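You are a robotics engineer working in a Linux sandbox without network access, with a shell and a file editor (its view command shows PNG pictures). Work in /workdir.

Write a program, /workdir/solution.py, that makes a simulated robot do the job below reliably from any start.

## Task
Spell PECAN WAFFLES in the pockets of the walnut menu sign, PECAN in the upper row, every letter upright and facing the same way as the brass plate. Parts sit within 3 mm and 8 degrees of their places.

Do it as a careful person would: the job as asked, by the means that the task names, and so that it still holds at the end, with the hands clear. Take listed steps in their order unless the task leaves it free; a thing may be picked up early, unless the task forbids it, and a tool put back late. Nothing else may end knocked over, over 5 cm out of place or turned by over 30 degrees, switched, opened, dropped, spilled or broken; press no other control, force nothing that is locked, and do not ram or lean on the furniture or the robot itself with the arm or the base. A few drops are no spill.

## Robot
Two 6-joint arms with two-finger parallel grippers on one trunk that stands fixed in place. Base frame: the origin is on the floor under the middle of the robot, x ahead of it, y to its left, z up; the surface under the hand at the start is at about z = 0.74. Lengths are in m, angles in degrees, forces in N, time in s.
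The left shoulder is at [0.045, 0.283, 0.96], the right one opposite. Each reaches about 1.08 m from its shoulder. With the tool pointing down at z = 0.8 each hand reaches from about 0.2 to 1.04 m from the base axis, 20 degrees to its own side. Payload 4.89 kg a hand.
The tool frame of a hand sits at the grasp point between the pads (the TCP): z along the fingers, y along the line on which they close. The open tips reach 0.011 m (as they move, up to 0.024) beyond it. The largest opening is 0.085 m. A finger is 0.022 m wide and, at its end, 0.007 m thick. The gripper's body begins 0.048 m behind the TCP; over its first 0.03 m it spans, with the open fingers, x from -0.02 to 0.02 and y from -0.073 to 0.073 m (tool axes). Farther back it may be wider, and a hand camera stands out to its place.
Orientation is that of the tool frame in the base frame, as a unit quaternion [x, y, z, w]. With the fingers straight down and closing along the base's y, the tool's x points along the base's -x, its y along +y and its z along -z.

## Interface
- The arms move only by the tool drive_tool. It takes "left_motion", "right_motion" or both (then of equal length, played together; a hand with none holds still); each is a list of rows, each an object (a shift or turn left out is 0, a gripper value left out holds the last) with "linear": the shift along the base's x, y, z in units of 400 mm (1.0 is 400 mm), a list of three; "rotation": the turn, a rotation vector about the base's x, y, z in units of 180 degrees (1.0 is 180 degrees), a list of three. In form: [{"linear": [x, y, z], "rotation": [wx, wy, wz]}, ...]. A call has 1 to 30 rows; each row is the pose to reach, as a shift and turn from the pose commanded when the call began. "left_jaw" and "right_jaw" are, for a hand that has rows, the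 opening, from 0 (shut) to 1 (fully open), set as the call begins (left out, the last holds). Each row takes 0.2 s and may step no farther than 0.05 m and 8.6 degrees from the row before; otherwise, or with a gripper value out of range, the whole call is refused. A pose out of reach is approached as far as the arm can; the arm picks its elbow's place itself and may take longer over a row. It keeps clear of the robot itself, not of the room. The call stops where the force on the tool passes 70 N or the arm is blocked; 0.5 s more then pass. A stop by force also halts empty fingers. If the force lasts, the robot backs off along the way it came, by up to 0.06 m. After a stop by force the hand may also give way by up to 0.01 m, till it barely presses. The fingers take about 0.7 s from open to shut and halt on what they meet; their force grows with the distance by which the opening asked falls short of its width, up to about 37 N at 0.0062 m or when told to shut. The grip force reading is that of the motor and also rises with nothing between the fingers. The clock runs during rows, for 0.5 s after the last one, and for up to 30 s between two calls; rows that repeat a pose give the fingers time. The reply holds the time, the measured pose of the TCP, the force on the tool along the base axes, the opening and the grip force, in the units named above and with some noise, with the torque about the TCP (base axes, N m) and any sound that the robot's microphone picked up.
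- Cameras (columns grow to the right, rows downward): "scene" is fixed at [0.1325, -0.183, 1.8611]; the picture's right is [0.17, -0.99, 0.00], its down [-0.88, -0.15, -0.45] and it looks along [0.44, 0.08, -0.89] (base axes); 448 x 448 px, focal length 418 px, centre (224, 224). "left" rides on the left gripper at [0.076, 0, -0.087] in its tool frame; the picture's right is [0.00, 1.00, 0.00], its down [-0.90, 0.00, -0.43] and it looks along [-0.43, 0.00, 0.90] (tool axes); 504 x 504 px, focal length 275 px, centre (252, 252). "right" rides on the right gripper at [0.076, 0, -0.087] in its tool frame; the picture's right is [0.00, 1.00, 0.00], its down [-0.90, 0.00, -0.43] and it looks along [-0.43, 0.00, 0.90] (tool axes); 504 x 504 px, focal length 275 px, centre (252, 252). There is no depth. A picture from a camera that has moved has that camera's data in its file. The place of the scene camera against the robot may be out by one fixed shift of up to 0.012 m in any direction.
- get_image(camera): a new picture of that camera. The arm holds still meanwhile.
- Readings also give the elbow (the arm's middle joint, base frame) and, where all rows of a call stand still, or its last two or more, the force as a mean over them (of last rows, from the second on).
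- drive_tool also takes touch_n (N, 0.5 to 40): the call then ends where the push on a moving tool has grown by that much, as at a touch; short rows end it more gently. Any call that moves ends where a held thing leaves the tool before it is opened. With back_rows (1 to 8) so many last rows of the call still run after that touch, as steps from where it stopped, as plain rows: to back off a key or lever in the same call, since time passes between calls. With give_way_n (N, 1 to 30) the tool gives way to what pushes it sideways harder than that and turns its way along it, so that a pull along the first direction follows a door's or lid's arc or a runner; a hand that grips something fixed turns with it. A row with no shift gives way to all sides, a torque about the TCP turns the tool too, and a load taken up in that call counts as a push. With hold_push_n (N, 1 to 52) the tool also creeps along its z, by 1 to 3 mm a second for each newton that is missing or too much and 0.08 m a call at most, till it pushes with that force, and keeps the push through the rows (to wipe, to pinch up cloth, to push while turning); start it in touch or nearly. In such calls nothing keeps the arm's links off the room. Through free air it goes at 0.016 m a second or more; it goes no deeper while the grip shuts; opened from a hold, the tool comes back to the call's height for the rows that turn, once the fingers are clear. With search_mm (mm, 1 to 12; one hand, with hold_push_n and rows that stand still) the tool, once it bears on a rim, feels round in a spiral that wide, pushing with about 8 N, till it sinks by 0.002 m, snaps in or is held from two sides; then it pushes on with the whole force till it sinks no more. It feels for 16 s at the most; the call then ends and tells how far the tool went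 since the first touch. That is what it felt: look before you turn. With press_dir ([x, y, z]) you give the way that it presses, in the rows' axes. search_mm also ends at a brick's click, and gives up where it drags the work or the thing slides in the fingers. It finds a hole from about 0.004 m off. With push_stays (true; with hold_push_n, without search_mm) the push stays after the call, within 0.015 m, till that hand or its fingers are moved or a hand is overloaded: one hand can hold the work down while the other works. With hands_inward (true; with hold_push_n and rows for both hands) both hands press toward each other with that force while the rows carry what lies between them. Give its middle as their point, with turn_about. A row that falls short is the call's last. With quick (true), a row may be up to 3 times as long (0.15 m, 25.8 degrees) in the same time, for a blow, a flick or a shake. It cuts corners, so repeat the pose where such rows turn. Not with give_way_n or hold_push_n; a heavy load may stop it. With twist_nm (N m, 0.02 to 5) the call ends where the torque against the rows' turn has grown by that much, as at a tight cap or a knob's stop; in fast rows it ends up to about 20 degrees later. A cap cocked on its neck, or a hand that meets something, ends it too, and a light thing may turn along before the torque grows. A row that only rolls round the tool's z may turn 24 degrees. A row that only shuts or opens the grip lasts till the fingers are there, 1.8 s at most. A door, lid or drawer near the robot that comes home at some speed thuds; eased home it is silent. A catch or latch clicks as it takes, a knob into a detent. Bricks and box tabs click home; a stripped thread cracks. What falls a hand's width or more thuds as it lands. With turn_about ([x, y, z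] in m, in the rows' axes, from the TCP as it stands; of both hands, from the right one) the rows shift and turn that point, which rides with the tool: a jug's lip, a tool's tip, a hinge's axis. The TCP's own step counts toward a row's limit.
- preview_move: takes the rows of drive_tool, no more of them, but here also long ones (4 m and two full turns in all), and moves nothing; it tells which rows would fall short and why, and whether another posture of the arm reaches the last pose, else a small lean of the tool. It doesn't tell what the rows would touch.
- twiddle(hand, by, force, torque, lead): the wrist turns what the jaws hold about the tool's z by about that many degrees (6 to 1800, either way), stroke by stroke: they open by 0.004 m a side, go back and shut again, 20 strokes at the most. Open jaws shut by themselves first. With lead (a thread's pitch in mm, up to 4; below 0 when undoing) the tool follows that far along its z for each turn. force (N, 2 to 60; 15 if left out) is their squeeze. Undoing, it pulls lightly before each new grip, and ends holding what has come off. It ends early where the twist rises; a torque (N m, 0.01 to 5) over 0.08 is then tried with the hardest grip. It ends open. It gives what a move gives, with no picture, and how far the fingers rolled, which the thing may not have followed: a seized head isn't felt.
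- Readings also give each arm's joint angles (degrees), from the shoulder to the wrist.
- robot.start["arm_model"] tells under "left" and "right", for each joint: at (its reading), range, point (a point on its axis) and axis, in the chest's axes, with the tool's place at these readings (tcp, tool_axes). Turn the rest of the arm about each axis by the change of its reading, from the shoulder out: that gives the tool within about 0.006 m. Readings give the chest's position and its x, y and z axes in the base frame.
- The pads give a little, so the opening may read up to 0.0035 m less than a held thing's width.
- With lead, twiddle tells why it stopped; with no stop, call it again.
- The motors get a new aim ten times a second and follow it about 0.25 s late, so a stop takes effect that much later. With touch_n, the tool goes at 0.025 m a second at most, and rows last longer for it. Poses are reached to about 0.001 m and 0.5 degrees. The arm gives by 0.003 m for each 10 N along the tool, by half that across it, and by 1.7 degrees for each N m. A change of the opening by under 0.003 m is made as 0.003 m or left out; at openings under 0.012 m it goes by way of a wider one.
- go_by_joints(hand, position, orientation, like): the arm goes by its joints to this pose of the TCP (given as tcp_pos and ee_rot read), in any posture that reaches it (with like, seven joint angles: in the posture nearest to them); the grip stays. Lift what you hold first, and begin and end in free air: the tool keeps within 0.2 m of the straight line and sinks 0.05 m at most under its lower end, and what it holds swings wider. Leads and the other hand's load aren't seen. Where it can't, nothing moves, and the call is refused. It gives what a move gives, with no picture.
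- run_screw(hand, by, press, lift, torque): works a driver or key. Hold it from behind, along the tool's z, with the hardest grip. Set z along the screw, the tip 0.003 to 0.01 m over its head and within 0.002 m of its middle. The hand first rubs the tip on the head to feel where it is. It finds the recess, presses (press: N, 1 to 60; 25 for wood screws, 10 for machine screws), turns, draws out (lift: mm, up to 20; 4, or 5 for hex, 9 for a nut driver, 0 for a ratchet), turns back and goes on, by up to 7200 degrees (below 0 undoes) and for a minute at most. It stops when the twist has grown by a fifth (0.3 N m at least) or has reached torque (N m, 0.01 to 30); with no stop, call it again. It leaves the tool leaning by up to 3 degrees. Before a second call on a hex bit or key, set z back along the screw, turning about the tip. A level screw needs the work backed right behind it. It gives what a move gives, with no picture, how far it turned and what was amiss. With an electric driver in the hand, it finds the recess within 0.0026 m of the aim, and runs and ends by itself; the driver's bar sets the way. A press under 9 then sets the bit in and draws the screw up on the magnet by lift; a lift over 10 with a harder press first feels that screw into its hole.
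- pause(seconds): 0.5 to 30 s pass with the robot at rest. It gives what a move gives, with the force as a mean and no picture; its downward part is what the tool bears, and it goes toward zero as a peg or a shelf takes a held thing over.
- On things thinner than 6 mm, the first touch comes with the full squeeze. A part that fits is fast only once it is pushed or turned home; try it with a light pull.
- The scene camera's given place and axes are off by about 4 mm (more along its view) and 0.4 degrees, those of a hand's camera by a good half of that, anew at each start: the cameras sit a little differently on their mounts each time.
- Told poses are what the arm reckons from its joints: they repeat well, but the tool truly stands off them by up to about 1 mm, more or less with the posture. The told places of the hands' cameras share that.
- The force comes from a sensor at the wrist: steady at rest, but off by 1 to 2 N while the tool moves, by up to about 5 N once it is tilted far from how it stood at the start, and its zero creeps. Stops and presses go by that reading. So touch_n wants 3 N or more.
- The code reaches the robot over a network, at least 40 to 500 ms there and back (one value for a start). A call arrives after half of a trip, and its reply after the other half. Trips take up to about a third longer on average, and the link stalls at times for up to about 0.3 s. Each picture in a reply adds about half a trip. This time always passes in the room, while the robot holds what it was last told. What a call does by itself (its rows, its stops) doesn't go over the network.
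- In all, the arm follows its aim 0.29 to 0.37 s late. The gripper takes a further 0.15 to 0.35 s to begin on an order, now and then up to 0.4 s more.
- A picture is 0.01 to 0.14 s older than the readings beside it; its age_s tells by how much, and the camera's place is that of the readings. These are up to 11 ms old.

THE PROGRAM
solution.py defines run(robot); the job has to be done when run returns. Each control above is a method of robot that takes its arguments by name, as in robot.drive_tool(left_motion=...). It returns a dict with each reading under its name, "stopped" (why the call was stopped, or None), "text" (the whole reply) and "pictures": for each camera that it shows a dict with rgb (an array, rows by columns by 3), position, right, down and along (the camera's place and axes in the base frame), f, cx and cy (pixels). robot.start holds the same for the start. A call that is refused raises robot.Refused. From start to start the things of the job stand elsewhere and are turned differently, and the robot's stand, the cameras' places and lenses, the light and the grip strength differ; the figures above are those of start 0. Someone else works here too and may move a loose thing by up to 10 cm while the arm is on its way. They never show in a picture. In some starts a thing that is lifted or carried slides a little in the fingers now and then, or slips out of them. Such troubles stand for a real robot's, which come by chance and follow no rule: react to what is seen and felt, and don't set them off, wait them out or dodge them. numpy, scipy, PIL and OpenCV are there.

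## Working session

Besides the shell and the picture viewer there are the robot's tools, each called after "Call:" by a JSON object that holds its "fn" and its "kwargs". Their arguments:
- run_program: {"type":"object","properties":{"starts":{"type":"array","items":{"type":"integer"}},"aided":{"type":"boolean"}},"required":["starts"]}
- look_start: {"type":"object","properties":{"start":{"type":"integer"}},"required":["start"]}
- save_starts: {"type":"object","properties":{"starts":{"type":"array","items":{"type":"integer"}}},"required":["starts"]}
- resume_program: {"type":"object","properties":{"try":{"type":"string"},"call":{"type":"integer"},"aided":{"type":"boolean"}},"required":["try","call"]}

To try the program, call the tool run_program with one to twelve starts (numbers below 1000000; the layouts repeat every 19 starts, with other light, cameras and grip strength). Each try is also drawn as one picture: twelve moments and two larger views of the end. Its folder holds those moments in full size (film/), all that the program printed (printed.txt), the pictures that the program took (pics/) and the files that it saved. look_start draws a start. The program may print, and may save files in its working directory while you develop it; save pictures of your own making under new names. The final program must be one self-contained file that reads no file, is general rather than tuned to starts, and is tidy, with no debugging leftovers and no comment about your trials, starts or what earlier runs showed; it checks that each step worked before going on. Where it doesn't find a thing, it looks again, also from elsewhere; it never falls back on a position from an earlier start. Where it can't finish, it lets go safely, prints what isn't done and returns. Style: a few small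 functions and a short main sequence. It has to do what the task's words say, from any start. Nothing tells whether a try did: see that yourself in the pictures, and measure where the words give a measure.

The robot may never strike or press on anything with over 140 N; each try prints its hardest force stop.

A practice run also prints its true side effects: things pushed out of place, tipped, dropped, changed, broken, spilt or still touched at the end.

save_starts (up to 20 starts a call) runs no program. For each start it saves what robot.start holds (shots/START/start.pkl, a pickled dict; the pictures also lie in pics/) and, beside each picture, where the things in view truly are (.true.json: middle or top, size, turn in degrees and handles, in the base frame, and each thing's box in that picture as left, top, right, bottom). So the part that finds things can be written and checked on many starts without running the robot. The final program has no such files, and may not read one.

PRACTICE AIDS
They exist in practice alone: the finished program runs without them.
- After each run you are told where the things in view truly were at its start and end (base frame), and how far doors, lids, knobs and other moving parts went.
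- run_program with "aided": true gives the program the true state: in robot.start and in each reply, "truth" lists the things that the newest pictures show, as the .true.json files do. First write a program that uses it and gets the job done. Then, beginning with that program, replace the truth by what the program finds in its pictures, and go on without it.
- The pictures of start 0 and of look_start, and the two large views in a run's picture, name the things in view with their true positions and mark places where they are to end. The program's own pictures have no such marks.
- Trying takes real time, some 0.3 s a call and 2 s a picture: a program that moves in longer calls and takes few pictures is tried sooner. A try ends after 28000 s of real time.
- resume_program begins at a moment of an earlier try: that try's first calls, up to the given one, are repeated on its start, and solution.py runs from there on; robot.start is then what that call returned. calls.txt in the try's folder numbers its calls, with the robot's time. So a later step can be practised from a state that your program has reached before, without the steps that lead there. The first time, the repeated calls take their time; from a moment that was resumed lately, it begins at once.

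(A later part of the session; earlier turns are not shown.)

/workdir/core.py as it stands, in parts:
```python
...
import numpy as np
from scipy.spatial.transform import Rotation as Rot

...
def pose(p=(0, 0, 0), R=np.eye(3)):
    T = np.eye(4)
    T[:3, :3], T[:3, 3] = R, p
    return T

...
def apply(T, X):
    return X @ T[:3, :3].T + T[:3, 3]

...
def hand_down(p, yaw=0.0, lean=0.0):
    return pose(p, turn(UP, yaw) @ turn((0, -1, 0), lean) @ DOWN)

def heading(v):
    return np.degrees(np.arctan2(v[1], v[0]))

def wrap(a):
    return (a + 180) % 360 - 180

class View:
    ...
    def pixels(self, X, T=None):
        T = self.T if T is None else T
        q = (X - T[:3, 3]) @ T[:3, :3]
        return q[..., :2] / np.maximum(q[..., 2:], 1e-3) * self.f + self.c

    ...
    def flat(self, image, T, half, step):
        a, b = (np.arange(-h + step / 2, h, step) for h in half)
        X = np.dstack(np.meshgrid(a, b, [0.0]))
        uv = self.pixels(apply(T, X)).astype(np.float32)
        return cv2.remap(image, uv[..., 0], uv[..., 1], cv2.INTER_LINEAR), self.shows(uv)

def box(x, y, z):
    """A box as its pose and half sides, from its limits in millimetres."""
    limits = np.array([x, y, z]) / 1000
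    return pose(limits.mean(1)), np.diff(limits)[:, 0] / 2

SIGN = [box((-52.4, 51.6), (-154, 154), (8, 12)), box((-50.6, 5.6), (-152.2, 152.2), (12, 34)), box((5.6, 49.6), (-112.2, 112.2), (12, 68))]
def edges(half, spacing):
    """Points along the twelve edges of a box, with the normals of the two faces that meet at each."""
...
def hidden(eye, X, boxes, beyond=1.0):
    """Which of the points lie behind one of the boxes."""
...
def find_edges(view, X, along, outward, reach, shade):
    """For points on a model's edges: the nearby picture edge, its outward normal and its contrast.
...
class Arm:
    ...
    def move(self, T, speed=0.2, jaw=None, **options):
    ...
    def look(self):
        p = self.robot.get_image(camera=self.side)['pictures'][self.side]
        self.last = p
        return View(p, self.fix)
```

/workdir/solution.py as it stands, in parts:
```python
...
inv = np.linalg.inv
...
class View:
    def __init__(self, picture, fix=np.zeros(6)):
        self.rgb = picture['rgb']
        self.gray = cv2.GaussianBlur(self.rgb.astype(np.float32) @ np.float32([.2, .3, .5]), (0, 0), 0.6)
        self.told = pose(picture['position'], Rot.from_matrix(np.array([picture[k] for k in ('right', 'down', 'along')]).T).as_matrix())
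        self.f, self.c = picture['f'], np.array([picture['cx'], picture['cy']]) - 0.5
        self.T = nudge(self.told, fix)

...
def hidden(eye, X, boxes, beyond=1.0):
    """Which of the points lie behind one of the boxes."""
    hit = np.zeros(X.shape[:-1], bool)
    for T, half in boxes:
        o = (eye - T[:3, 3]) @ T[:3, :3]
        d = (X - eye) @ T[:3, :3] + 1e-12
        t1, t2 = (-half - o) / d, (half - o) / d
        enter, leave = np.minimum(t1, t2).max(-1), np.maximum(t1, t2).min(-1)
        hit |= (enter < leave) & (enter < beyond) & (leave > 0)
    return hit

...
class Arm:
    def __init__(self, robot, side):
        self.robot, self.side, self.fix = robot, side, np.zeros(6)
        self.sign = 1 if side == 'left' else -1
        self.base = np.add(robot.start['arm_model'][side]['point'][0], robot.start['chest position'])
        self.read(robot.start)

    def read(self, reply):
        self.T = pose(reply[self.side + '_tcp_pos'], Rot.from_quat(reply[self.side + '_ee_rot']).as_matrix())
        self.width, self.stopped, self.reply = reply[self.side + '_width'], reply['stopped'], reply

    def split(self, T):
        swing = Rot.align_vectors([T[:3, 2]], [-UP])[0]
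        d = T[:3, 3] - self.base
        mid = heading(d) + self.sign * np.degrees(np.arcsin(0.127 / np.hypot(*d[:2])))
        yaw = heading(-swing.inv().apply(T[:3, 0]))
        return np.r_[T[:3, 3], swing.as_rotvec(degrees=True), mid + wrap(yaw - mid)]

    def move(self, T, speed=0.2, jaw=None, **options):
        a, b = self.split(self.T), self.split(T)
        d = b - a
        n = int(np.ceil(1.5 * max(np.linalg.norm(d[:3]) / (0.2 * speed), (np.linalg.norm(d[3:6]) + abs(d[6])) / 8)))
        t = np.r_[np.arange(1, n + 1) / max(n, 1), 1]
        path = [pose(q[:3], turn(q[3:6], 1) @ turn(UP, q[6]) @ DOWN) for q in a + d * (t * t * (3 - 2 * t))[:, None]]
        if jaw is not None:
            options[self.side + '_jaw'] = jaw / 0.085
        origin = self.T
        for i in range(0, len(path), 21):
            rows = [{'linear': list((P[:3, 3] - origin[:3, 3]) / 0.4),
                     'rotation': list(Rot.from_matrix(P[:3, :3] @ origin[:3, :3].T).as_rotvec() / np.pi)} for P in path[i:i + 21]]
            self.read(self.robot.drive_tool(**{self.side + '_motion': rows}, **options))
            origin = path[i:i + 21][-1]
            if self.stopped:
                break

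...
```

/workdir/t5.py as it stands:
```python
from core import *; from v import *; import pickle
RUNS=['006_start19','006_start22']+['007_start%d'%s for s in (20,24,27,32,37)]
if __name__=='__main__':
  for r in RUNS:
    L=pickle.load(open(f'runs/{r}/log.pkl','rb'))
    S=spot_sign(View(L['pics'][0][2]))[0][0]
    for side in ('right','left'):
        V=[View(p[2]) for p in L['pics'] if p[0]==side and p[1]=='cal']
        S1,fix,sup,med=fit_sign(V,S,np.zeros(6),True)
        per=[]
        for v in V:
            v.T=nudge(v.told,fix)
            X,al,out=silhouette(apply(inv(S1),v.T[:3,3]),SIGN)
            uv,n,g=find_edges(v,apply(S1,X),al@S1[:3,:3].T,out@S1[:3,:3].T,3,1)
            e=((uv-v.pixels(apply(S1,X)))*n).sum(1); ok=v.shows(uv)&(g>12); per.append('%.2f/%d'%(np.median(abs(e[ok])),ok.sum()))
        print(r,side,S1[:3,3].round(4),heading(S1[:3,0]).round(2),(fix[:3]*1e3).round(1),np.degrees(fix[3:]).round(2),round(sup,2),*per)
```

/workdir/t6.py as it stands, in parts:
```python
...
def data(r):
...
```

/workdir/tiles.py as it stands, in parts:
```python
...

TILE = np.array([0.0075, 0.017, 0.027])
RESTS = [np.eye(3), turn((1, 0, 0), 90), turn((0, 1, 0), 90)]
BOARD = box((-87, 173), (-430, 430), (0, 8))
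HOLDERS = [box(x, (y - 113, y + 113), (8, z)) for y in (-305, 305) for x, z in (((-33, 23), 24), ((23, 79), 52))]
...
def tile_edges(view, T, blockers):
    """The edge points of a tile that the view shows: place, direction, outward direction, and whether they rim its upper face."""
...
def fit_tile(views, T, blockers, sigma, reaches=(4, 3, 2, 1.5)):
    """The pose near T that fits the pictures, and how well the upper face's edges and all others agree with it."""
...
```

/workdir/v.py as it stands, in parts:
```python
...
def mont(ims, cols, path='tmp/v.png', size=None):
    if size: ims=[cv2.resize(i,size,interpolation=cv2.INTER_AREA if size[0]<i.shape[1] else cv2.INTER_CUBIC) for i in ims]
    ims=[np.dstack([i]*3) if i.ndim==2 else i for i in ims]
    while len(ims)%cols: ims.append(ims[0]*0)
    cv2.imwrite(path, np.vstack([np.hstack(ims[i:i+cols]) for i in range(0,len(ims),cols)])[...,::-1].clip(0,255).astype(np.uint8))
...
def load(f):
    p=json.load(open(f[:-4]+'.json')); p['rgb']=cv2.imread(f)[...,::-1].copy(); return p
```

```bash
cd /workdir; cat > t8.py <<'E'
from t6 import *
R=pickle.load(open('tmp/R.pkl','rb'))
E_=[]
ims=[]
for r in RUNS:
    D,T=data(r)
    for side in ('right','left'):
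        S,fix,V,C=D[side]; B=[(S@P,h) for P,h in SIGN+HOLDERS+[BOARD]]
        e=np.array([P[:3,3]-t['centre'] for t,P in R[r,side]]); 
        o=[]
        for t,P in R[r,side]:
            W=[(v,Tt) for v,Tt in C if np.linalg.norm(Tt[:2,3]-t['centre'][:2])<.005]
            if not W: continue
            P2,a,b=fit_tile([v for v,_ in W],P,B,np.r_[[.01]*3,.02,.02,.3])
            o.append('%s %s %.2f/%.2f'%(t['name'][7],((P2[:3,3]-t['centre'])*1e3).round(1),a,b))
            if len(ims)<24 and r in RUNS[:3]:
                v=W[-1][0]; c=v.pixels(P2[:3,3]); k=4
                M=np.float32([[k,0,125-k*c[0]],[0,k,125-k*c[1]]])*np.array([[.62,.62,1]]);M[:,2]=125-2.48*c
                im=cv2.warpAffine(v.rgb,M,(250,250),flags=cv2.INTER_CUBIC)
                X=tile_edges(v,P2,B)[0]
                for p in v.pixels(apply(P2,X))*2.48+M[:,2]: im[int(round(p[1]))%250,int(round(p[0]))%250]=(255,0,0)
                ims.append(im)
        print(r[9:],side[0],(e.mean(0)*1e3).round(1),(e.std(0)*1e3).round(1),*o)
mont(ims,6)
E
python3 t8.py
```

```text
19 r [ 0.9 -0.5  1.7] [0.5 0.4 0.4] p [ 1.  -0.3  1.5] 0.98/0.90 n [ 0.2 -0.   2.3] 0.92/0.90 l [ 1.6 -1.2  1.4] 0.69/0.59
19 l [ 0.6 -1.1  2.5] [0.4 0.5 0.6] a [ 0.2 -1.1  3.3] 0.89/0.75 a [ 0.2 -1.1  3.3] 0.89/0.75 c [-0.1  0.1  3.4] 0.98/0.80 a [ 1.  -1.6  1.3] 0.65/0.76
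22 r [ 0.6 -0.5  1.2] [0.5 0.4 0.5] p [ 0.  -1.5  0.3] 0.72/0.69 n [ 0.3 -0.2  0.7] 0.73/0.78
22 l [ 0.4 -0.3  1.7] [0.8 0.5 1. ] a [ 0.1 -0.6  1.2] 0.56/0.68 a [0.2 0.3 2. ] 0.96/0.89 c [0.5 0.2 1.5] 0.57/0.75
20 r [ 0.9 -0.2  1.2] [0.5 0.3 0.4] p [ 0.2 -0.5  2.2] 0.71/0.77 n [ 1.2 -0.   1.4] 0.62/0.48
20 l [ 0.3 -0.2  2.2] [0.6 0.4 0.5] a [-0.3 -0.1  3.8] 0.73/0.80 c [-0.4 -0.8  1.2] 0.91/0.75 a [0.6 0.6 0.9] 0.85/0.70
24 r [1.1 0.3 1.5] [0.5 0.3 0.4] l [ 0.7 -0.5  1.7] 0.98/0.75 p [1.6 0.2 2. ] 0.62/0.66 n [0.6 0.1 1.3] 0.98/0.71
24 l [ 0.1 -0.1  1. ] [0.5 0.3 0.4] a [ 0.  -0.1  1.7] 0.93/0.43 c [0.9 0.2 0.7] 0.68/0.60
27 r [-0.6  0.4  1.6] [0.4 0.4 0.3] p [-0.9  0.7  0.7] 0.72/0.87 p [-0.9  0.7  0.7] 0.72/0.87 n [-0.9  0.5  0.4] 0.98/0.67
27 l [ 0.1 -0.1  1.9] [0.3 0.5 0.4] a [0.2 0.7 1.3] 0.70/0.75 c [ 0.1 -0.6  1.1] 0.73/0.57 a [-0.3  0.2  1.1] 0.71/0.78
32 r [1.1 0.  1.2] [0.4 0.2 0.2] l [0.9 1.2 0.7] 0.54/0.71 p [1.1 0.5 0.8] 0.62/0.41 n [1.1 0.4 0.7] 0.63/0.79
32 l [0.8 0.5 1.7] [0.6 0.4 0.6] c [1.  0.5 1.4] 0.81/0.53 a [0.4 0.5 1.3] 0.65/0.53 a [1.  0.5 2.2] 0.95/0.87
37 r [ 1.6 -0.7  1.4] [0.5 0.3 0.2] p [ 1.2 -0.1  1.2] 0.89/0.62 n [ 2.  -0.8  1.4] 0.67/0.45
37 l [ 0.6 -0.1  1.7] [0.6 0.4 0.6] a [ 0.8 -0.4  1.3] 0.76/0.57 a [0.5 0.5 1. ] 0.76/0.57
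```

View /workdir/tmp/v.png

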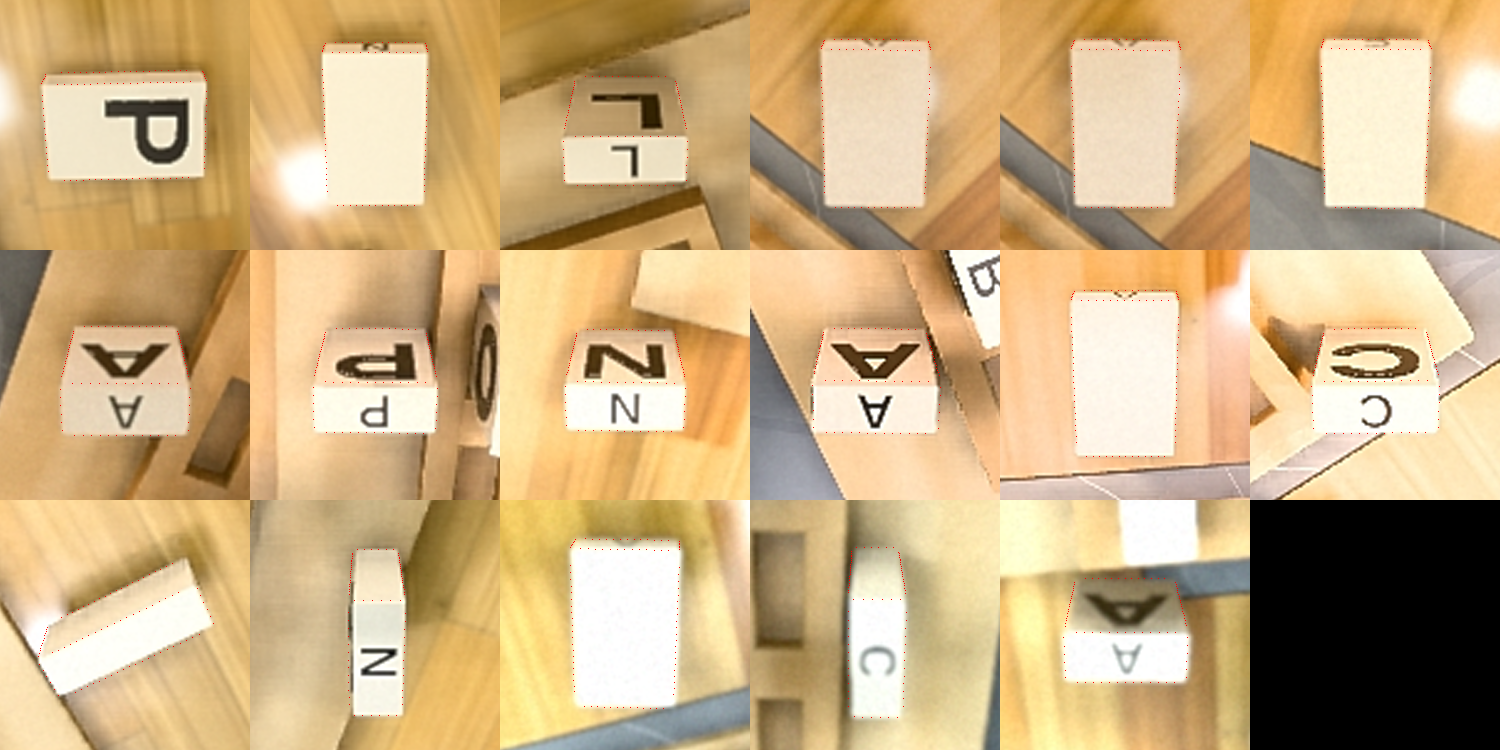

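```bash
cd /workdir; cat > t9.py <<'E'
from t6 import *
R=pickle.load(open('tmp/R.pkl','rb'))
SYM=[np.diag(d).astype(float) for d in ((1,1,1),(1,-1,-1),(-1,1,-1),(-1,-1,1))]
FRONT=pose((-TILE[0],0,0),np.array([[0,0,1],[-1,0,0],[0,-1,0.]]))
TOP=pose((0,0,TILE[2]),np.array([[0,-1,0],[-1,0,0],[0,0,-1.]]))
acc={};res={}
for r in RUNS:
    D,T=data(r)
    for side in ('right','left'):
        S,fix,V,C=D[side]; B=[(S@P,h) for P,h in SIGN+HOLDERS+[BOARD]]
        for t,P in R[r,side]:
            W=[v for v,Tt in C if np.linalg.norm(Tt[:2,3]-t['centre'][:2])<.005]
            if W:
                P=P.copy(); P[2,3]=t['centre'][2]+.0007
                P=fit_tile(W,P,B,np.r_[.01,.01,1e-5,.002,.002,.3])[0]
                for v in W:
                    X,al,out,up=tile_edges(v,P,B); uv,n,g=find_edges(v,apply(P,X),al@P[:3,:3].T,out@P[:3,:3].T,3,-1.*up)
                    px=np.linalg.norm(v.pixels(apply(P,X+out*.001))-v.pixels(apply(P,X)),axis=1)
                    e=((uv-v.pixels(apply(P,X)))*n).sum(1)/px
                    for o,ee in zip(out[up&(g>10)],e[up&(g>10)]): res.setdefault((r[9:],side[0],int(abs(o).argmax())),[]).append(ee)
            if t['tilt']==0:
                P=min((P@pose(R=s) for s in SYM),key=lambda Q:-Q[2,2]*2-np.cos(np.radians(heading(Q[:3,0])-t['yaw']-90)))
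                for v in W+V:
                    for name,F,half in (('F',FRONT,TILE[1:]),('T',TOP,TILE[[1,0]])):
                        Q=P@F; d=Q[:3,3]-v.T[:3,3]; c=d@Q[:3,2]/np.linalg.norm(d)
                        im,seen=v.flat(v.rgb[...,1].astype(np.float32),Q,half,.000125*2)
                        if c>.35 and seen.all():
                            w=(c/np.linalg.norm(d))**4
                            a=acc.setdefault((name,t['name'][7]),[0,0]); a[0]=a[0]+w*im/np.percentile(im,85); a[1]+=w
for k in range(3): print(k,[round(float(np.mean(v)),2) for kk,v in res.items() if kk[2]==k])
Ls=sorted({k[1] for k in acc})
ims=[np.vstack([acc['T',l][0]/acc['T',l][1],acc['F',l][0]/acc['F',l][1]])*230 for l in Ls]
pickle.dump(dict(zip(Ls,ims)),open('tmp/gl.pkl','wb'))
ims=[np.pad(i,((0,2),(0,2))) for i in ims]
mont(ims,7)
E
python3 t9.py
```

```text
0 [-0.48, -0.12, -0.1, -0.31, -0.38, -0.14, -0.63, -0.34, 0.02, -0.27, -0.43, -0.35, -0.35, -0.38]
1 [0.04, 0.23, 0.13, 0.04, 0.21, 0.57, -0.04, -0.07, 0.06, 0.2, -0.14, 0.17, 0.05, 0.11]
2 [0.13, 0.49, 0.16, 0.05, 1.2, 0.01, 0.5, 0.15, 0.19, 0.32, 0.22]
```

View /workdir/tmp/v.png

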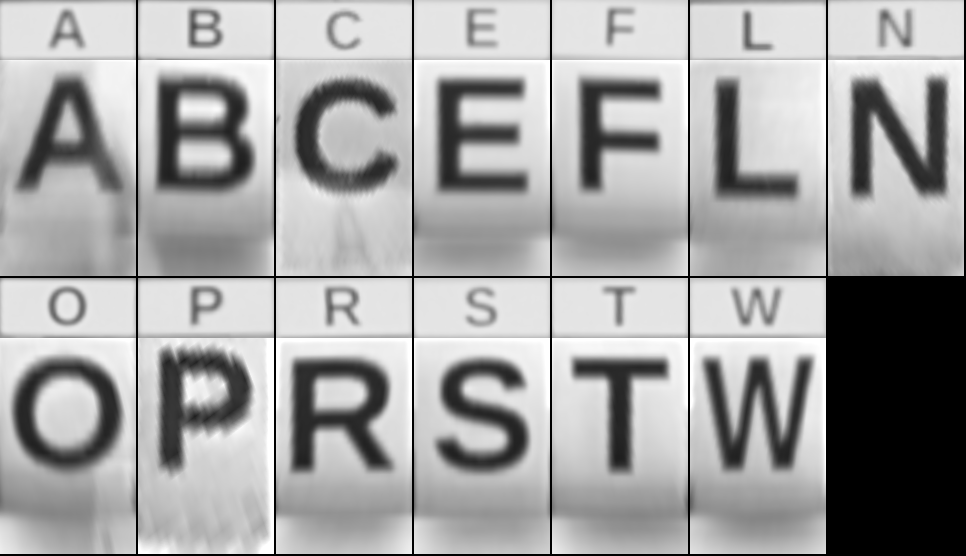

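```bash
cd /workdir
sed -i 's/TILE = np.array(\[0.0075,/TILE = np.array([0.00725,/' tiles.py
cat >> tiles.py <<'E'

ALPHABET = 'ABCDEFGHIJKLMNOPQRSTUVWXYZ'
FLIPS = [pose(R=np.diag(d)) for d in ((1, 1, 1), (1, -1, -1), (-1, 1, -1), (-1, -1, 1))]

def glyphs(step, margin, half, height, widest, stretch, stroke, blur):
    """The alphabet drawn as it is printed on a face; lengths in millimetres."""
    shape = np.round(2000 * np.array(half[::-1]) / (step * 1000)).astype(int) - 2 * margin
    drawn = []
    for letter in ALPHABET:
        thin = cv2.putText(np.zeros((320, 320), np.uint8), letter, (30, 270), cv2.FONT_HERSHEY_SIMPLEX, 10, 255, 1)
        y, x = np.nonzero(thin)
        x, y = x - (x.min() + x.max()) / 2, y - (y.min() + y.max()) / 2
        strokes = np.c_[y * height / np.ptp(y), x * min(stretch * height / np.ptp(y), widest / (np.ptp(x) + 1))]
        grid = (np.indices(shape).reshape(2, -1).T - (shape - 1) / 2) * step * 1000
        ink = np.clip((stroke / 2 - cKDTree(strokes).query(grid)[0]) / (step * 1000) + 0.5, 0, 1)
        ink = cv2.GaussianBlur(np.float32(ink.reshape(shape)), (0, 0), blur / (step * 1000))
        drawn.append((ink - ink.mean()) / np.linalg.norm(ink - ink.mean()))
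    return drawn

FRONT = pose((-TILE[0], 0, 0.008), np.array([[0, 0, 1], [-1, 0, 0], [0, -1, 0]]))
TOP = pose((0, 0, TILE[2]), np.array([[0, -1, 0], [-1, 0, 0], [0, 0, -1]]))
# Each printed face: its pose on the tile, half sides, sampling step, the pixels a metre that reading needs, and its alphabet.
LABELS = [(FRONT, (0.016, 0.018), 0.0008, 500, glyphs(0.0008, 2, (0.016, 0.018), 24, 23.5, 1.19, 5.3, 1.0)),
          (TOP, (0.0088, 0.0068), 0.0004, 1100, glyphs(0.0004, 2, (0.0088, 0.0068), 8.4, 11.5, 1.19, 1.3, 0.5))]

def clarity(eye, face, label, blockers, f=275):
    """From 0 to 1, how well a camera at eye could read this face."""
    ray = face[:3, 3] - eye
    pixels = f * max(ray @ face[:3, 2], 0) / (ray @ ray)
    X = apply(face, np.array(list(product((-0.5, 0, 0.5), (-0.5, 0, 0.5), (-0.001,)))) * (*label[1], 1))
    return (pixels / label[3]) ** 2 * (1 - hidden(eye, X, blockers).mean()) ** 3

def read_face(views, face, label, blockers):
    """Evidence for each letter on one face (negative where it is blank), and how well the face was seen."""
    _, half, step, _, letters = label
    ink, weights = 0, [1e-9]
    for v in views:
        green, seen = v.flat(v.smooth[..., 1], face, half, step)
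        weights.append(clarity(v.T[:3, 3], face, label, blockers, v.f) * seen.mean() ** 6)
        paper = cv2.morphologyEx(green, cv2.MORPH_CLOSE, np.ones((13, 13)))
        ink = ink + weights[-1] ** 2 * (1 - green / (paper + 1)) * seen
    ink = np.float32(ink / np.square(weights).sum())
    spread = np.sqrt(ink[2:-2, 2:-2].var() + 0.035 ** 2) * np.sqrt(letters[0].size)
    match = np.array([cv2.matchTemplate(ink, glyph, cv2.TM_CCORR).max() for glyph in letters]) / spread
    seen = min(max(weights), 1)
    return seen * (match - 0.35), seen

def read_tile(views, T, blockers):
    """Evidence by (flip, letter), and how well each flip's front and top were seen."""
    faces = [[read_face(views, T @ F @ label[0], label, blockers) for label in LABELS] for F in FLIPS]
    return np.array([a[0] + b[0] for a, b in faces]), np.array([(a[1], b[1]) for a, b in faces])
E
sed -i 's/^from scipy.spatial.transform/from scipy.spatial import cKDTree\nfrom scipy.spatial.transform/' core.py
cat > t10.py <<'E'
from t6 import *
R=pickle.load(open('tmp/R.pkl','rb'))
for r in RUNS:
    D,T=data(r)
    for side in ('right','left'):
        S,fix,V,C=D[side]; B=[(S@P,h) for P,h in SIGN+HOLDERS+[BOARD]]
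        o=[]
        for t,P in R[r,side]:
            W=[v for v,Tt in C if np.linalg.norm(Tt[:2,3]-t['centre'][:2])<.005]
            B2=B+[(Q,TILE) for _,Q in R[r,side] if np.linalg.norm(Q[:3,3]-P[:3,3])>.01]
            P=P.copy(); P[2,3]=t['centre'][2]+.0005
            s=t['name'][7]+('_' if t['tilt'] else '')
            for vs in [V]+([V+W] if W else []):
                P,a,b=fit_tile(vs,P,B2,np.r_[.01,.01,1e-5,.002,.002,.3])
                e,seen=read_tile(vs,P,B2); f,l=np.unravel_index(e.argmax(),e.shape)
                Q=P@FLIPS[f]; okf=t['tilt'] or (Q[2,2]>.9 and abs(wrap(heading(Q[:3,0])-t['yaw']-90))<10)
                s+=':%s%s%d/%d/%d'%('' if ALPHABET[l]==t['name'][7].upper() else '['+ALPHABET[l]+']','' if okf else '!',e.max()*100,100*(e.max()-np.sort(e.max(0))[-2]),100*(e.max()-np.sort(e.max(1))[-2]))
            o.append(s)
        print(r[9:],side[0],*o)
E
python3 t10.py
cat core.py > solution.py; cat >> solution.py <<'E'

def run(robot):
    import pickle
    L, R = Arm(robot, 'left'), Arm(robot, 'right')
    out = []
    R.move(hand_down((0.55, -0.25, 1.0), 90, 50))
    for yaw, w in ((0, 0.03), (90, 0.03), (90, 0.05), (90, 0.085)):
        L.move(hand_down((0.55, 0.02, 1.03), yaw), jaw=w); L.move(L.T); R.look(); out.append((R.last, L.T, L.width))
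        print(L.width, L.stopped, R.stopped)
    pickle.dump(out, open('log.pkl', 'wb'))
E
```

```text
19 r p_:57/15/46:57/15/46 n_:[A]0/0/4:2/0/4 o:109/17/55 t:103/30/73 w:89/55/55 s:104/30/57 l:92/36/74:106/42/87 r:101/17/65
19 l b:112/30/60 a_:[Z]0/0/1:[I]0/0/2 a_:[Z]0/0/1:[I]0/0/2 c_:[A]0/0/3:[I]0/0/1 a:88/54/56:103/62/67 e:91/22/62 f:96/12/68 e:104/24/67 f:93/11/64
22 r p:105/22/90:110/24/92 n:104/40/49:105/39/48 o:106/18/54 l:103/42/81 t:99/26/67 w:89/58/58 s:98/34/57 r:99/18/66
22 l b:112/29/59 a:104/77/91:104/71/89 a_:0/0/3:1/0/4 c:114/19/71:115/19/72 e:104/27/66 f:97/9/65 e:92/17/60 f:67/22/46
20 r p_:8/2/8:9/2/9 o:114/20/57 l:116/45/95 n:59/19/19:50/14/18 w:88/57/57 t:102/29/72 s:103/33/58 r:103/17/67
20 l b:102/25/54 a_:0/0/2:0/0/2 c:42/8/31:47/8/32 a:27/11/11:88/50/50 e:80/9/62 f:87/15/63 f:80/15/67 e:85/16/66
24 r l_:59/25/49:59/26/50 o:105/16/56 p:79/18/46:94/22/62 n_:57/24/52:58/24/51 t:99/25/71 s:100/33/56 w:91/55/55 r:104/18/63
24 l a_:0/0/0:1/0/1 b:115/27/61 a:109/61/61 c:101/16/64:110/18/66 e:99/21/64 f:98/9/64 e:104/20/66 f:93/10/68
27 r p:54/9/49:106/23/97 p:54/9/49:106/23/97 o:105/16/55 l:108/43/87 n_:57/26/54:58/25/55 w:89/58/58 t:95/19/65 s:93/32/55 r:95/15/60
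27 l b:109/29/57 a:68/39/60:106/72/94 c_:39/7/31:40/8/31 a:45/23/33:103/69/81 f:95/11/65 e:89/16/60 e:88/16/60 e:95/13/62 f:91/11/66
32 r o:107/16/55 l:53/19/53:106/43/98 t:102/28/70 p:87/20/56:103/23/68 s:102/33/58 r:103/18/68 w:89/58/58 n:64/22/15:89/32/34
32 l b:113/30/62 c_:23/5/21:24/5/22 a:40/13/13:53/14/14 e:91/13/61 f:97/10/67 e:97/12/63 f:93/12/63 a_:[L]0/0/0:0/0/1
37 r p_:32/9/29:32/10/30 o:111/19/58 l:103/42/82 n:92/35/51:106/41/64 t:98/27/71 s:94/34/56 w:89/58/58 r:100/15/67
37 l b:107/32/58 a:91/43/43:99/52/52 a:56/31/44:105/68/92 c:68/9/26 f:87/10/61 e:95/18/65 e:86/8/61 f:85/9/61
```

Call:
{"fn": "run_program", "kwargs": {"starts": [1], "aided": true}}

```text
start 1: the program ran to its end; ended at 30 s after 14 calls; force stops 0; side effects: none; picture: runs/008_start1/film.png
truly, at the start (base frame, m): letter a tile middle [0.7, 0.445, 0.747], turned 165.0 degrees; letter a tile middle [0.767, 0.407, 0.767], turned -4.0 degrees; letter c tile middle [0.657, 0.301, 0.775], turned 94.0 degrees; letter e tile middle [0.758, 0.353, 0.809], turned -89.0 degrees; letter e tile middle [0.759, 0.297, 0.809], turned -89.0 degrees; letter f tile middle [0.76, 0.241, 0.809], turned -89.0 degrees; letter f tile middle [0.761, 0.185, 0.809], turned -89.0 degrees; letter l tile middle [0.697, -0.258, 0.781], turned -89.0 degrees; letter n tile middle [0.63, -0.292, 0.775], turned 110.0 degrees; letter p tile middle [0.59, -0.39, 0.757], turned -27.0 degrees; letter s tile middle [0.77, -0.312, 0.809], turned -89.0 degrees; letter w tile middle [0.772, -0.424, 0.809], turned -89.0 degrees; letter r tile middle [0.769, -0.256, 0.809], turned -89.0 degrees; walnut menu sign middle [0.706, -0.037, 0.778], turned -89.0 degrees; letter b tile middle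 [0.688, 0.24, 0.781], turned -89.0 degrees; sign board middle [0.749, -0.036, 0.744], turned -89.0 degrees
truly, at the end (base frame, m): letter a tile middle [0.7, 0.445, 0.747], turned 165.0 degrees; letter a tile middle [0.767, 0.407, 0.767], turned -4.0 degrees; letter c tile middle [0.657, 0.301, 0.775], turned 94.0 degrees; letter e tile middle [0.758, 0.353, 0.809], turned -89.0 degrees; letter e tile middle [0.759, 0.297, 0.809], turned -89.0 degrees; letter f tile middle [0.76, 0.241, 0.809], turned -89.0 degrees; letter f tile middle [0.761, 0.185, 0.809], turned -89.0 degrees; letter l tile middle [0.697, -0.258, 0.781], turned -89.0 degrees; letter n tile middle [0.63, -0.292, 0.775], turned 110.0 degrees; letter p tile middle [0.59, -0.39, 0.757], turned -27.0 degrees; letter s tile middle [0.77, -0.312, 0.809], turned -89.0 degrees; letter w tile middle [0.772, -0.424, 0.809], turned -89.0 degrees; letter r tile middle [0.769, -0.256, 0.809], turned -89.0 degrees; letter o tile middle [0.699, -0.37, 0.781], turned -89.0 degrees; walnut menu sign middle [0.706, -0.037, 0.778], turned -89.0 degrees; letter t tile middle [0.771, -0.368, 0.809], turned -89.0 degrees
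0.0304 None None
0.0304 None None
0.0506 None None
0.0851 None None
```

```bash
cd /workdir; cat > grip.py <<'E'
from core import *
def tip_reach(opening):
    return np.sqrt(0.057 ** 2 - (opening / 2 - 0.005) ** 2) - 0.033

def gripper(opening):
    """The hand as boxes in its tool frame."""
    y, z = 500 * opening, 1000 * tip_reach(opening)
    finger = [((-11, 11), (y, y + 8), (z - 36, z)), ((-14, 14), (y, y + 20), (z - 50, z - 36)), ((-20, 20), (0.6 * y, y + 32), (z - 75, z - 50))]
    return ([box(a, np.sort(side * np.array(b)), c) for a, b, c in finger for side in (-1, 1)]
            + [box((-20, 20), (-73, 73), (-110, -48)), box((-40, 40), (-45, 45), (-300, -62)), box((40, 100), (-25, 25), (-125, -72))])
E
cat > t11.py <<'E'
from grip import *; from v import *; import pickle
O=pickle.load(open('runs/008_start1/log.pkl','rb')); ims=[]
for p,T,w in (O[0],O[1],O[3]):
    v=View(p); im=cv2.resize(np.uint8((v.rgb/255)**.55*255),None,fx=2,fy=2,interpolation=cv2.INTER_CUBIC)
    for P,h in gripper(w):
        X=edges(h,.001)[0]
        for q in v.pixels(apply(T@P,X))*2+.5:
            if 0<=q[0]<1007 and 0<=q[1]<1007: im[int(q[1]),int(q[0])]=(255,0,0)
    ims.append(im[150:800,250:750][::-1,::-1])
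mont(ims,3)
E
python3 t11.py
```

```text
(no output)
```

View /workdir/tmp/v.png

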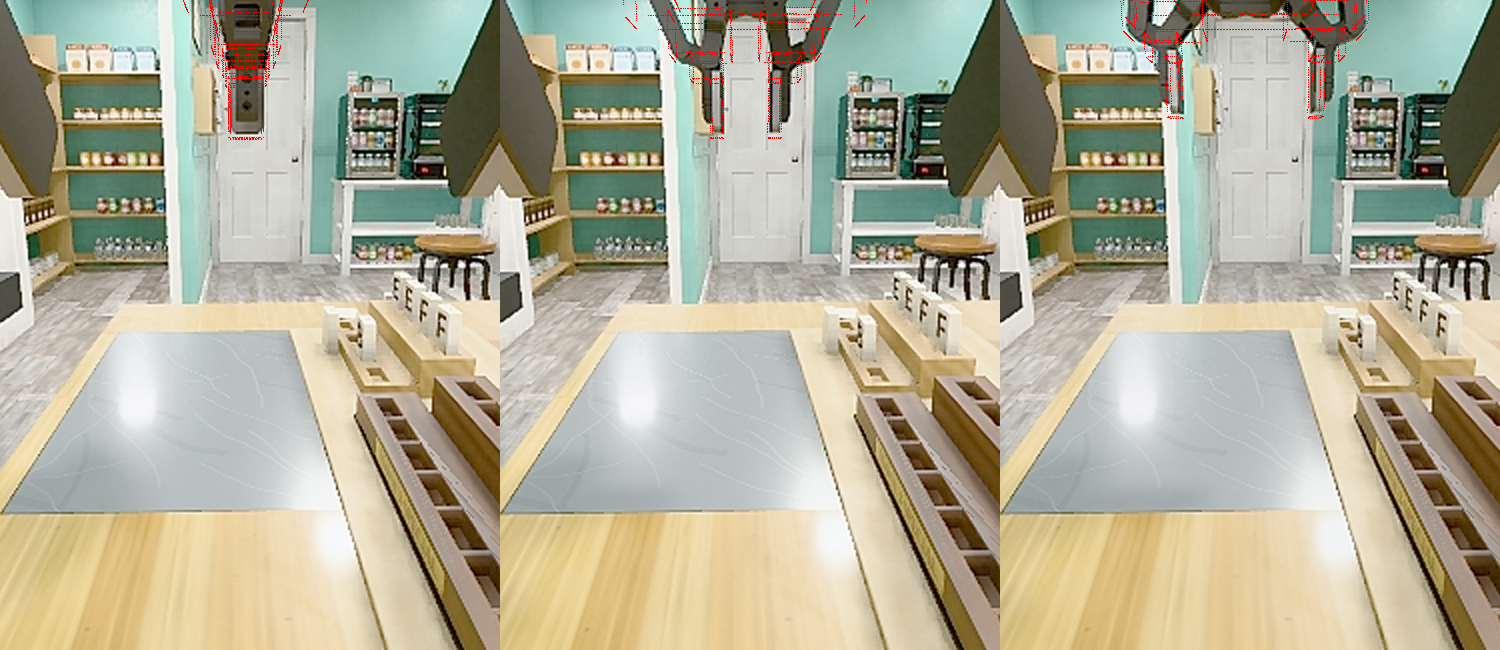

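```bash
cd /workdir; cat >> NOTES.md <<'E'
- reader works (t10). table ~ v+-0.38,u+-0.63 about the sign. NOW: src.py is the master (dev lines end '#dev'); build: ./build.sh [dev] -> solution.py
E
cat > build.sh <<'E'
#!/bin/bash
cd /workdir
if [ "$1" = dev ]; then cp src.py solution.py; else grep -v '#dev$' src.py > solution.py; fi
python3 -m py_compile solution.py && wc -l solution.py
E
chmod +x build.sh
cat > src.py <<'E'
"""Spell PECAN WAFFLES in the pockets of the menu sign.

Poses are 4 x 4 matrices in the base frame; a box is a pose with its half sides.
The sign and the tiles have x towards their back, y to the reader's left and z up.
"""
from collections import namedtuple
from itertools import product

import cv2
import numpy as np
from numpy.linalg import inv, norm
from scipy.spatial import cKDTree
from scipy.spatial.transform import Rotation

X_AXIS, Y_AXIS, UP = np.eye(3)


class Stuck(Exception):
    """The job cannot go on."""


# ---------------------------------------------------------------- geometry

def pose(p=(0, 0, 0), R=np.eye(3)):
    T = np.eye(4)
    T[:3, :3], T[:3, 3] = R, p
    return T


def turn(axis, degrees):
    return Rotation.from_rotvec(np.multiply(axis, degrees), degrees=True).as_matrix()


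def nudge(T, x):
    return T @ pose(x[:3], Rotation.from_rotvec(x[3:]).as_matrix())


def raised(T, height):
    return pose(T[:3, 3] + height * UP, T[:3, :3])


def apply(T, X):
    return np.asarray(X) @ T[:3, :3].T + T[:3, 3]


def heading(v):
    return np.degrees(np.arctan2(v[1], v[0]))


def apart(A, B):
    """Distance and angle between two poses."""
    return norm(A[:3, 3] - B[:3, 3]), np.degrees(Rotation.from_matrix(A[:3, :3].T @ B[:3, :3]).magnitude())


def box(x, y, z):
    """A box from its limits in millimetres."""
    limits = np.array([x, y, z]) / 1000
    return pose(limits.mean(1)), abs(limits[:, 1] - limits[:, 0]) / 2


def placed(T, boxes):
    return [(T @ P, half) for P, half in boxes]


def edges(half, spacing):
    """Points along the edges of a box, with the normals of the two faces that meet at each."""
    rows = []
    for k, sa, sb in product(range(3), (-1, 1), (-1, 1)):
        along, a, b = np.roll(np.eye(3), -k, 0)
        for t in np.linspace(-0.8, 0.8, max(int(1.6 * half[k] / spacing), 2)):
            rows.append(((t * along + sa * a + sb * b) * half, sa * a, sb * b))
    return np.array(rows).transpose(1, 0, 2)


def hidden(eye, X, boxes, beyond=1.0):
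    """Which of the points lie behind one of the boxes."""
    T, half = (np.array(part) for part in zip(*boxes))
    start = (eye - T[:, None, :3, 3]) @ T[:, :3, :3]
    ray = (X - eye) @ T[:, :3, :3] + 1e-12
    near, far = (-half[:, None] - start) / ray, (half[:, None] - start) / ray
    enter, leave = np.minimum(near, far).max(-1), np.maximum(near, far).min(-1)
    return ((enter < leave) & (enter < beyond) & (leave > 0)).any(0)


def gap(boxes, others):
    """The least clearance between two sets of boxes; negative where they overlap."""
    (A, a), (B, b) = ((np.array(part) for part in zip(*group)) for group in (boxes, others))
    shift = A[:, None, :3, 3] - B[:, :3, 3]
    i, j = np.nonzero(norm(shift, axis=2) < norm(a, axis=1)[:, None] + norm(b, axis=1) + 0.02)
    P, Q = A[i, :3, :3].transpose(0, 2, 1), B[j, :3, :3].transpose(0, 2, 1)
    crossed = np.cross(P[:, :, None], Q[:, None]).reshape(-1, 9, 3) + 1e-9
    axes = np.concatenate([P, Q, crossed / norm(crossed, axis=2, keepdims=True)], 1).transpose(0, 2, 1)
    room = abs(shift[i, j, None] @ axes) - a[i, None] @ abs(P @ axes) - b[j, None] @ abs(Q @ axes)
    return room.max((1, 2)).min(initial=0.02)


# ---------------------------------------------------------------- the equipment

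TABLE_Z = 0.74
TILE = np.array([0.00725, 0.017, 0.027])
SIGN = [box((-52.4, 51.6), (-154, 154), (8, 12)), box((-50.6, 5.6), (-152.2, 152.2), (12, 34)),
        box((5.6, 49.6), (-112.2, 112.2), (12, 68))]
HOLDERS = [box(x, (y - 113, y + 113), (8, top)) for y in (-305, 305) for x, top in (((-33, 23), 24), ((23, 79), 52))]
BASES = [box((-1000, 1000), (-1000, 1000), (-50, 0)), box((-87, 173), (-430, 430), (0, 8))]
SIGN_DEPTH, HOLDER_DEPTH, PITCH = 0.016, 0.010, 0.0408
POCKETS = [(letter, pose((x, ((len(word) - 1) / 2 - i) * PITCH, rim - SIGN_DEPTH + TILE[2])))
           for word, x, rim in (('WAFFLES', -0.028, 0.034), ('PECAN', 0.0278, 0.068)) for i, letter in enumerate(word)]
LOOK_HEIGHT, CARRY_HEIGHT = 0.15, 0.185

ALPHABET = 'ABCDEFGHIJKLMNOPQRSTUVWXYZ'
FLIPS = [pose(R=np.diag(d)) for d in ((1, 1, 1), (1, -1, -1), (-1, 1, -1), (-1, -1, 1))]
RESTS = [np.eye(3), turn(X_AXIS, 90), turn(Y_AXIS, 90)]
TILE_EDGES = edges(TILE, 0.002)
Label = namedtuple('Label', 'T half step needs glyphs')
Grip = namedtuple('Grip', 'T width cost')


def label(T, half, step, needs, height, widest, stroke):
    """A printed face of a tile, which reading needs so many pixels a metre for, with the alphabet as it looks there."""
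    shape = np.round(2 * np.array(half[::-1]) / step).astype(int) - 4
    grid = (np.indices(shape).reshape(2, -1).T - (shape - 1) / 2) * step
    glyphs = []
    for letter in ALPHABET:
        drawn = cv2.putText(np.zeros((320, 320), np.uint8), letter, (30, 270), cv2.FONT_HERSHEY_SIMPLEX, 10, 255, 1)
        line = np.argwhere(drawn)
        line = (line - (line.min(0) + line.max(0)) / 2) * height / np.ptp(line[:, 0])
        line[:, 1] *= min(1.19, widest / (np.ptp(line[:, 1]) + 1e-6))
        ink = np.clip((stroke / 2 - cKDTree(line).query(grid)[0]) / step + 0.5, 0, 1)
        ink = cv2.GaussianBlur(np.float32(ink.reshape(shape)), (0, 0), 1.25)
        glyphs.append((ink - ink.mean()) / norm(ink - ink.mean()))
    return Label(T, half, step, needs, glyphs)


LABELS = [label(pose((-TILE[0], 0, 0.008), [[0, 0, 1], [-1, 0, 0], [0, -1, 0]]),
                (0.016, 0.018), 0.0008, 500, 0.024, 0.0235, 0.0053),
          label(pose((0, 0, TILE[2]), [[0, -1, 0], [-1, 0, 0], [0, 0, -1]]),
                (0.0088, 0.0068), 0.0004, 1100, 0.0084, 0.0115, 0.0013)]


def tip_reach(opening):
    """How far the fingertips reach beyond the TCP."""
    return np.sqrt(0.057 ** 2 - (opening / 2 - 0.005) ** 2) - 0.033


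def gripper(opening, play=0.0):
    """The hand as boxes in its tool frame, with the fingers anywhere from opening to opening + play."""
    inner, y, z = 500 * opening, 500 * (opening + play), 1000 * tip_reach(opening)
    finger = [((-11, 11), (inner, y + 8), (z - 6, z)), ((-11, 11), (inner, y + 14), (z - 36, z - 6)),
              ((-15, 15), (inner, y + 24), (z - 50, z - 36)), ((-20, 20), (0.6 * inner, y + 33), (z - 75, z - 50))]
    return ([box(a, side * np.array(b), c) for a, b, c in finger for side in (-1, 1)]
            + [box((-20, 20), (-73, 73), (-110, -48)), box((-42, 42), (-45, 45), (-300, -62))])


CAMERA = box((40, 100), (-25, 25), (-125, -72))


def grips():
    """The ways to hold a tile, as tool poses in its frame: straight from a side, or slanting to tip it over."""
    for k, angle, side, depth in product(range(3), (0, 40, 90, 140, 180, 220, 270, 320), (1, -1), (0.024, 0.012)):
        if angle % 90 and (k == 2 or depth < 0.02):
            continue
        y = side * np.eye(3)[k]
        z = turn(y, angle) @ (-UP if k < 2 else X_AXIS)
        inset = np.maximum(TILE - depth, 0.003 - TILE + 0.011 * np.sqrt(np.clip(1 - z * z, 0, 1)))
        tip = -np.sign(z.round(3)) * inset
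        cost = 0.3 * (depth < 0.02) + 0.2 * (k == 2)
        yield Grip(pose(tip - z * tip_reach(2 * TILE[k]), np.c_[np.cross(y, z), y, z]), 2 * TILE[k], cost)


GRIPS = list(grips())


# ---------------------------------------------------------------- seeing

TINT = np.float32([0.2, 0.3, 0.5])


def camera_pose(picture):
    axes = np.array([picture[k] for k in ('right', 'down', 'along')]).T
    return pose(picture['position'], Rotation.from_matrix(axes).as_matrix())


class View:
    """A picture from a hand's camera, with the camera's corrected pose and the hand that hides part of it."""

    def __init__(self, picture, fix, hand):
        self.rgb = cv2.GaussianBlur(np.float32(picture['rgb']), (0, 0), 0.6)
        self.f, self.centre = picture['f'], np.array([picture['cx'], picture['cy']]) - 0.5
        self.told = camera_pose(picture)
        self.T, self.hand = nudge(self.told, fix), hand
        self.eye = self.T[:3, 3]
        coarse = np.indices((self.rgb.shape[1] // 4, self.rgb.shape[0] // 4)).T * 4 + 1.5
        covered = hidden(self.eye, self.eye + self.rays(coarse.reshape(-1, 2)), hand).reshape(coarse.shape[:2])
        self.free = cv2.erode(np.uint8(~covered), np.ones((3, 3)), borderValue=0)

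    def rays(self, uv):
        return np.c_[(uv - self.centre) / self.f, np.ones(len(uv))] @ self.T[:3, :3].T

    def pixels(self, X, T=None):
        T = self.T if T is None else T
        q = (X - T[:3, 3]) @ T[:3, :3]
        return q[..., :2] / np.maximum(q[..., 2:], 1e-3) * self.f + self.centre

    def sample(self, uv):
        return cv2.remap(self.rgb, np.float32(uv), None, cv2.INTER_LINEAR, borderMode=cv2.BORDER_REPLICATE)

    def shows(self, X, blockers=()):
        inside = (abs(self.pixels(X) - self.centre) < self.centre - 5).all(1)
        return inside & ~hidden(self.eye, X, self.hand + list(blockers))

    def flatten(self, T, half, step):
        """The picture laid on the xy plane of T, and where it is not hidden by the hand."""
        grid = np.dstack(np.meshgrid(*(np.arange(step / 2 - h, h, step) for h in half), [0.0]))
        uv = np.float32(self.pixels(apply(T, grid)))
        return self.sample(uv), cv2.remap(self.free, (uv - 1.5) / 4, None, cv2.INTER_NEAREST) > 0


def find_edges(view, T, X, along, outward, reach, shade):
    """For points on a model's edges: the nearby edge in the picture, its outward normal and its contrast.

    shade is 1 where the outside must be lighter, -1 where it must be darker and 0 where any change counts.
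    """
    uv, ahead, outside = (view.pixels(apply(T, X + 0.002 * d)) for d in (0, along, outward))
    normal = (ahead - uv)[:, ::-1] * (1, -1)
    normal *= (np.sign((normal * (outside - uv)).sum(1)) / norm(normal, axis=1))[:, None]
    s = np.arange(-reach - 0.75, reach + 0.76, 0.25)
    line = view.sample(uv[:, None] + normal[:, None] * s[:, None])
    change, s, shade = line[:, 6:] - line[:, :-6], s[3:-3], np.reshape(shade, (-1, 1))
    slope = np.where(shade == 0, np.sqrt(np.square(change) @ TINT), shade * (change @ TINT))
    peak = (slope * (1 - 0.3 * (s / reach) ** 2)).argmax(1)
    contrast = slope[np.arange(len(slope)), peak]
    weight = np.clip(slope - 0.6 * contrast[:, None], 1e-9, None) * (abs(s - s[peak, None]) <= 1.5)
    return uv + normal * (weight @ s / weight.sum(1))[:, None], normal, contrast * (abs(s[peak]) < reach - 0.1)


def robust_step(misfit, weight, offset, sigma, scale):
    """The change that best cancels the misfit in pixels, while offset + change stays within about sigma."""
    x, stiff = np.zeros(len(sigma)), 1 / np.square(sigma)
    r = misfit(x)
    J = np.array([(misfit(1e-5 * e) - r) / 1e-5 for e in np.eye(len(x))]).T
    for _ in range(4):
        w = weight / (1 + ((r + J @ x) / scale) ** 2) ** 2
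        x = -np.linalg.solve(J.T @ (w[:, None] * J) + np.diag(stiff), J.T @ (w * r) + stiff * offset)
    return x


def sign_outline(view, T):
    """Points on the outline of the sign as the view shows it, with the directions along it and outward."""
    eye, parts = apply(inv(T), view.eye), []
    for P, half in SIGN:
        X, a, b = edges(half, 0.004)
        X = apply(P, X)
        rim = (a * (eye - X)).sum(1) * (b * (eye - X)).sum(1) < 0
        rim &= ~hidden(eye, X + 0.0005 * (a + b), SIGN, np.inf) & view.shows(apply(T, X))
        parts.append(np.array([X, np.cross(a, b), a + b])[:, rim])
    return np.concatenate(parts, 1)


def fit_sign(views, T):
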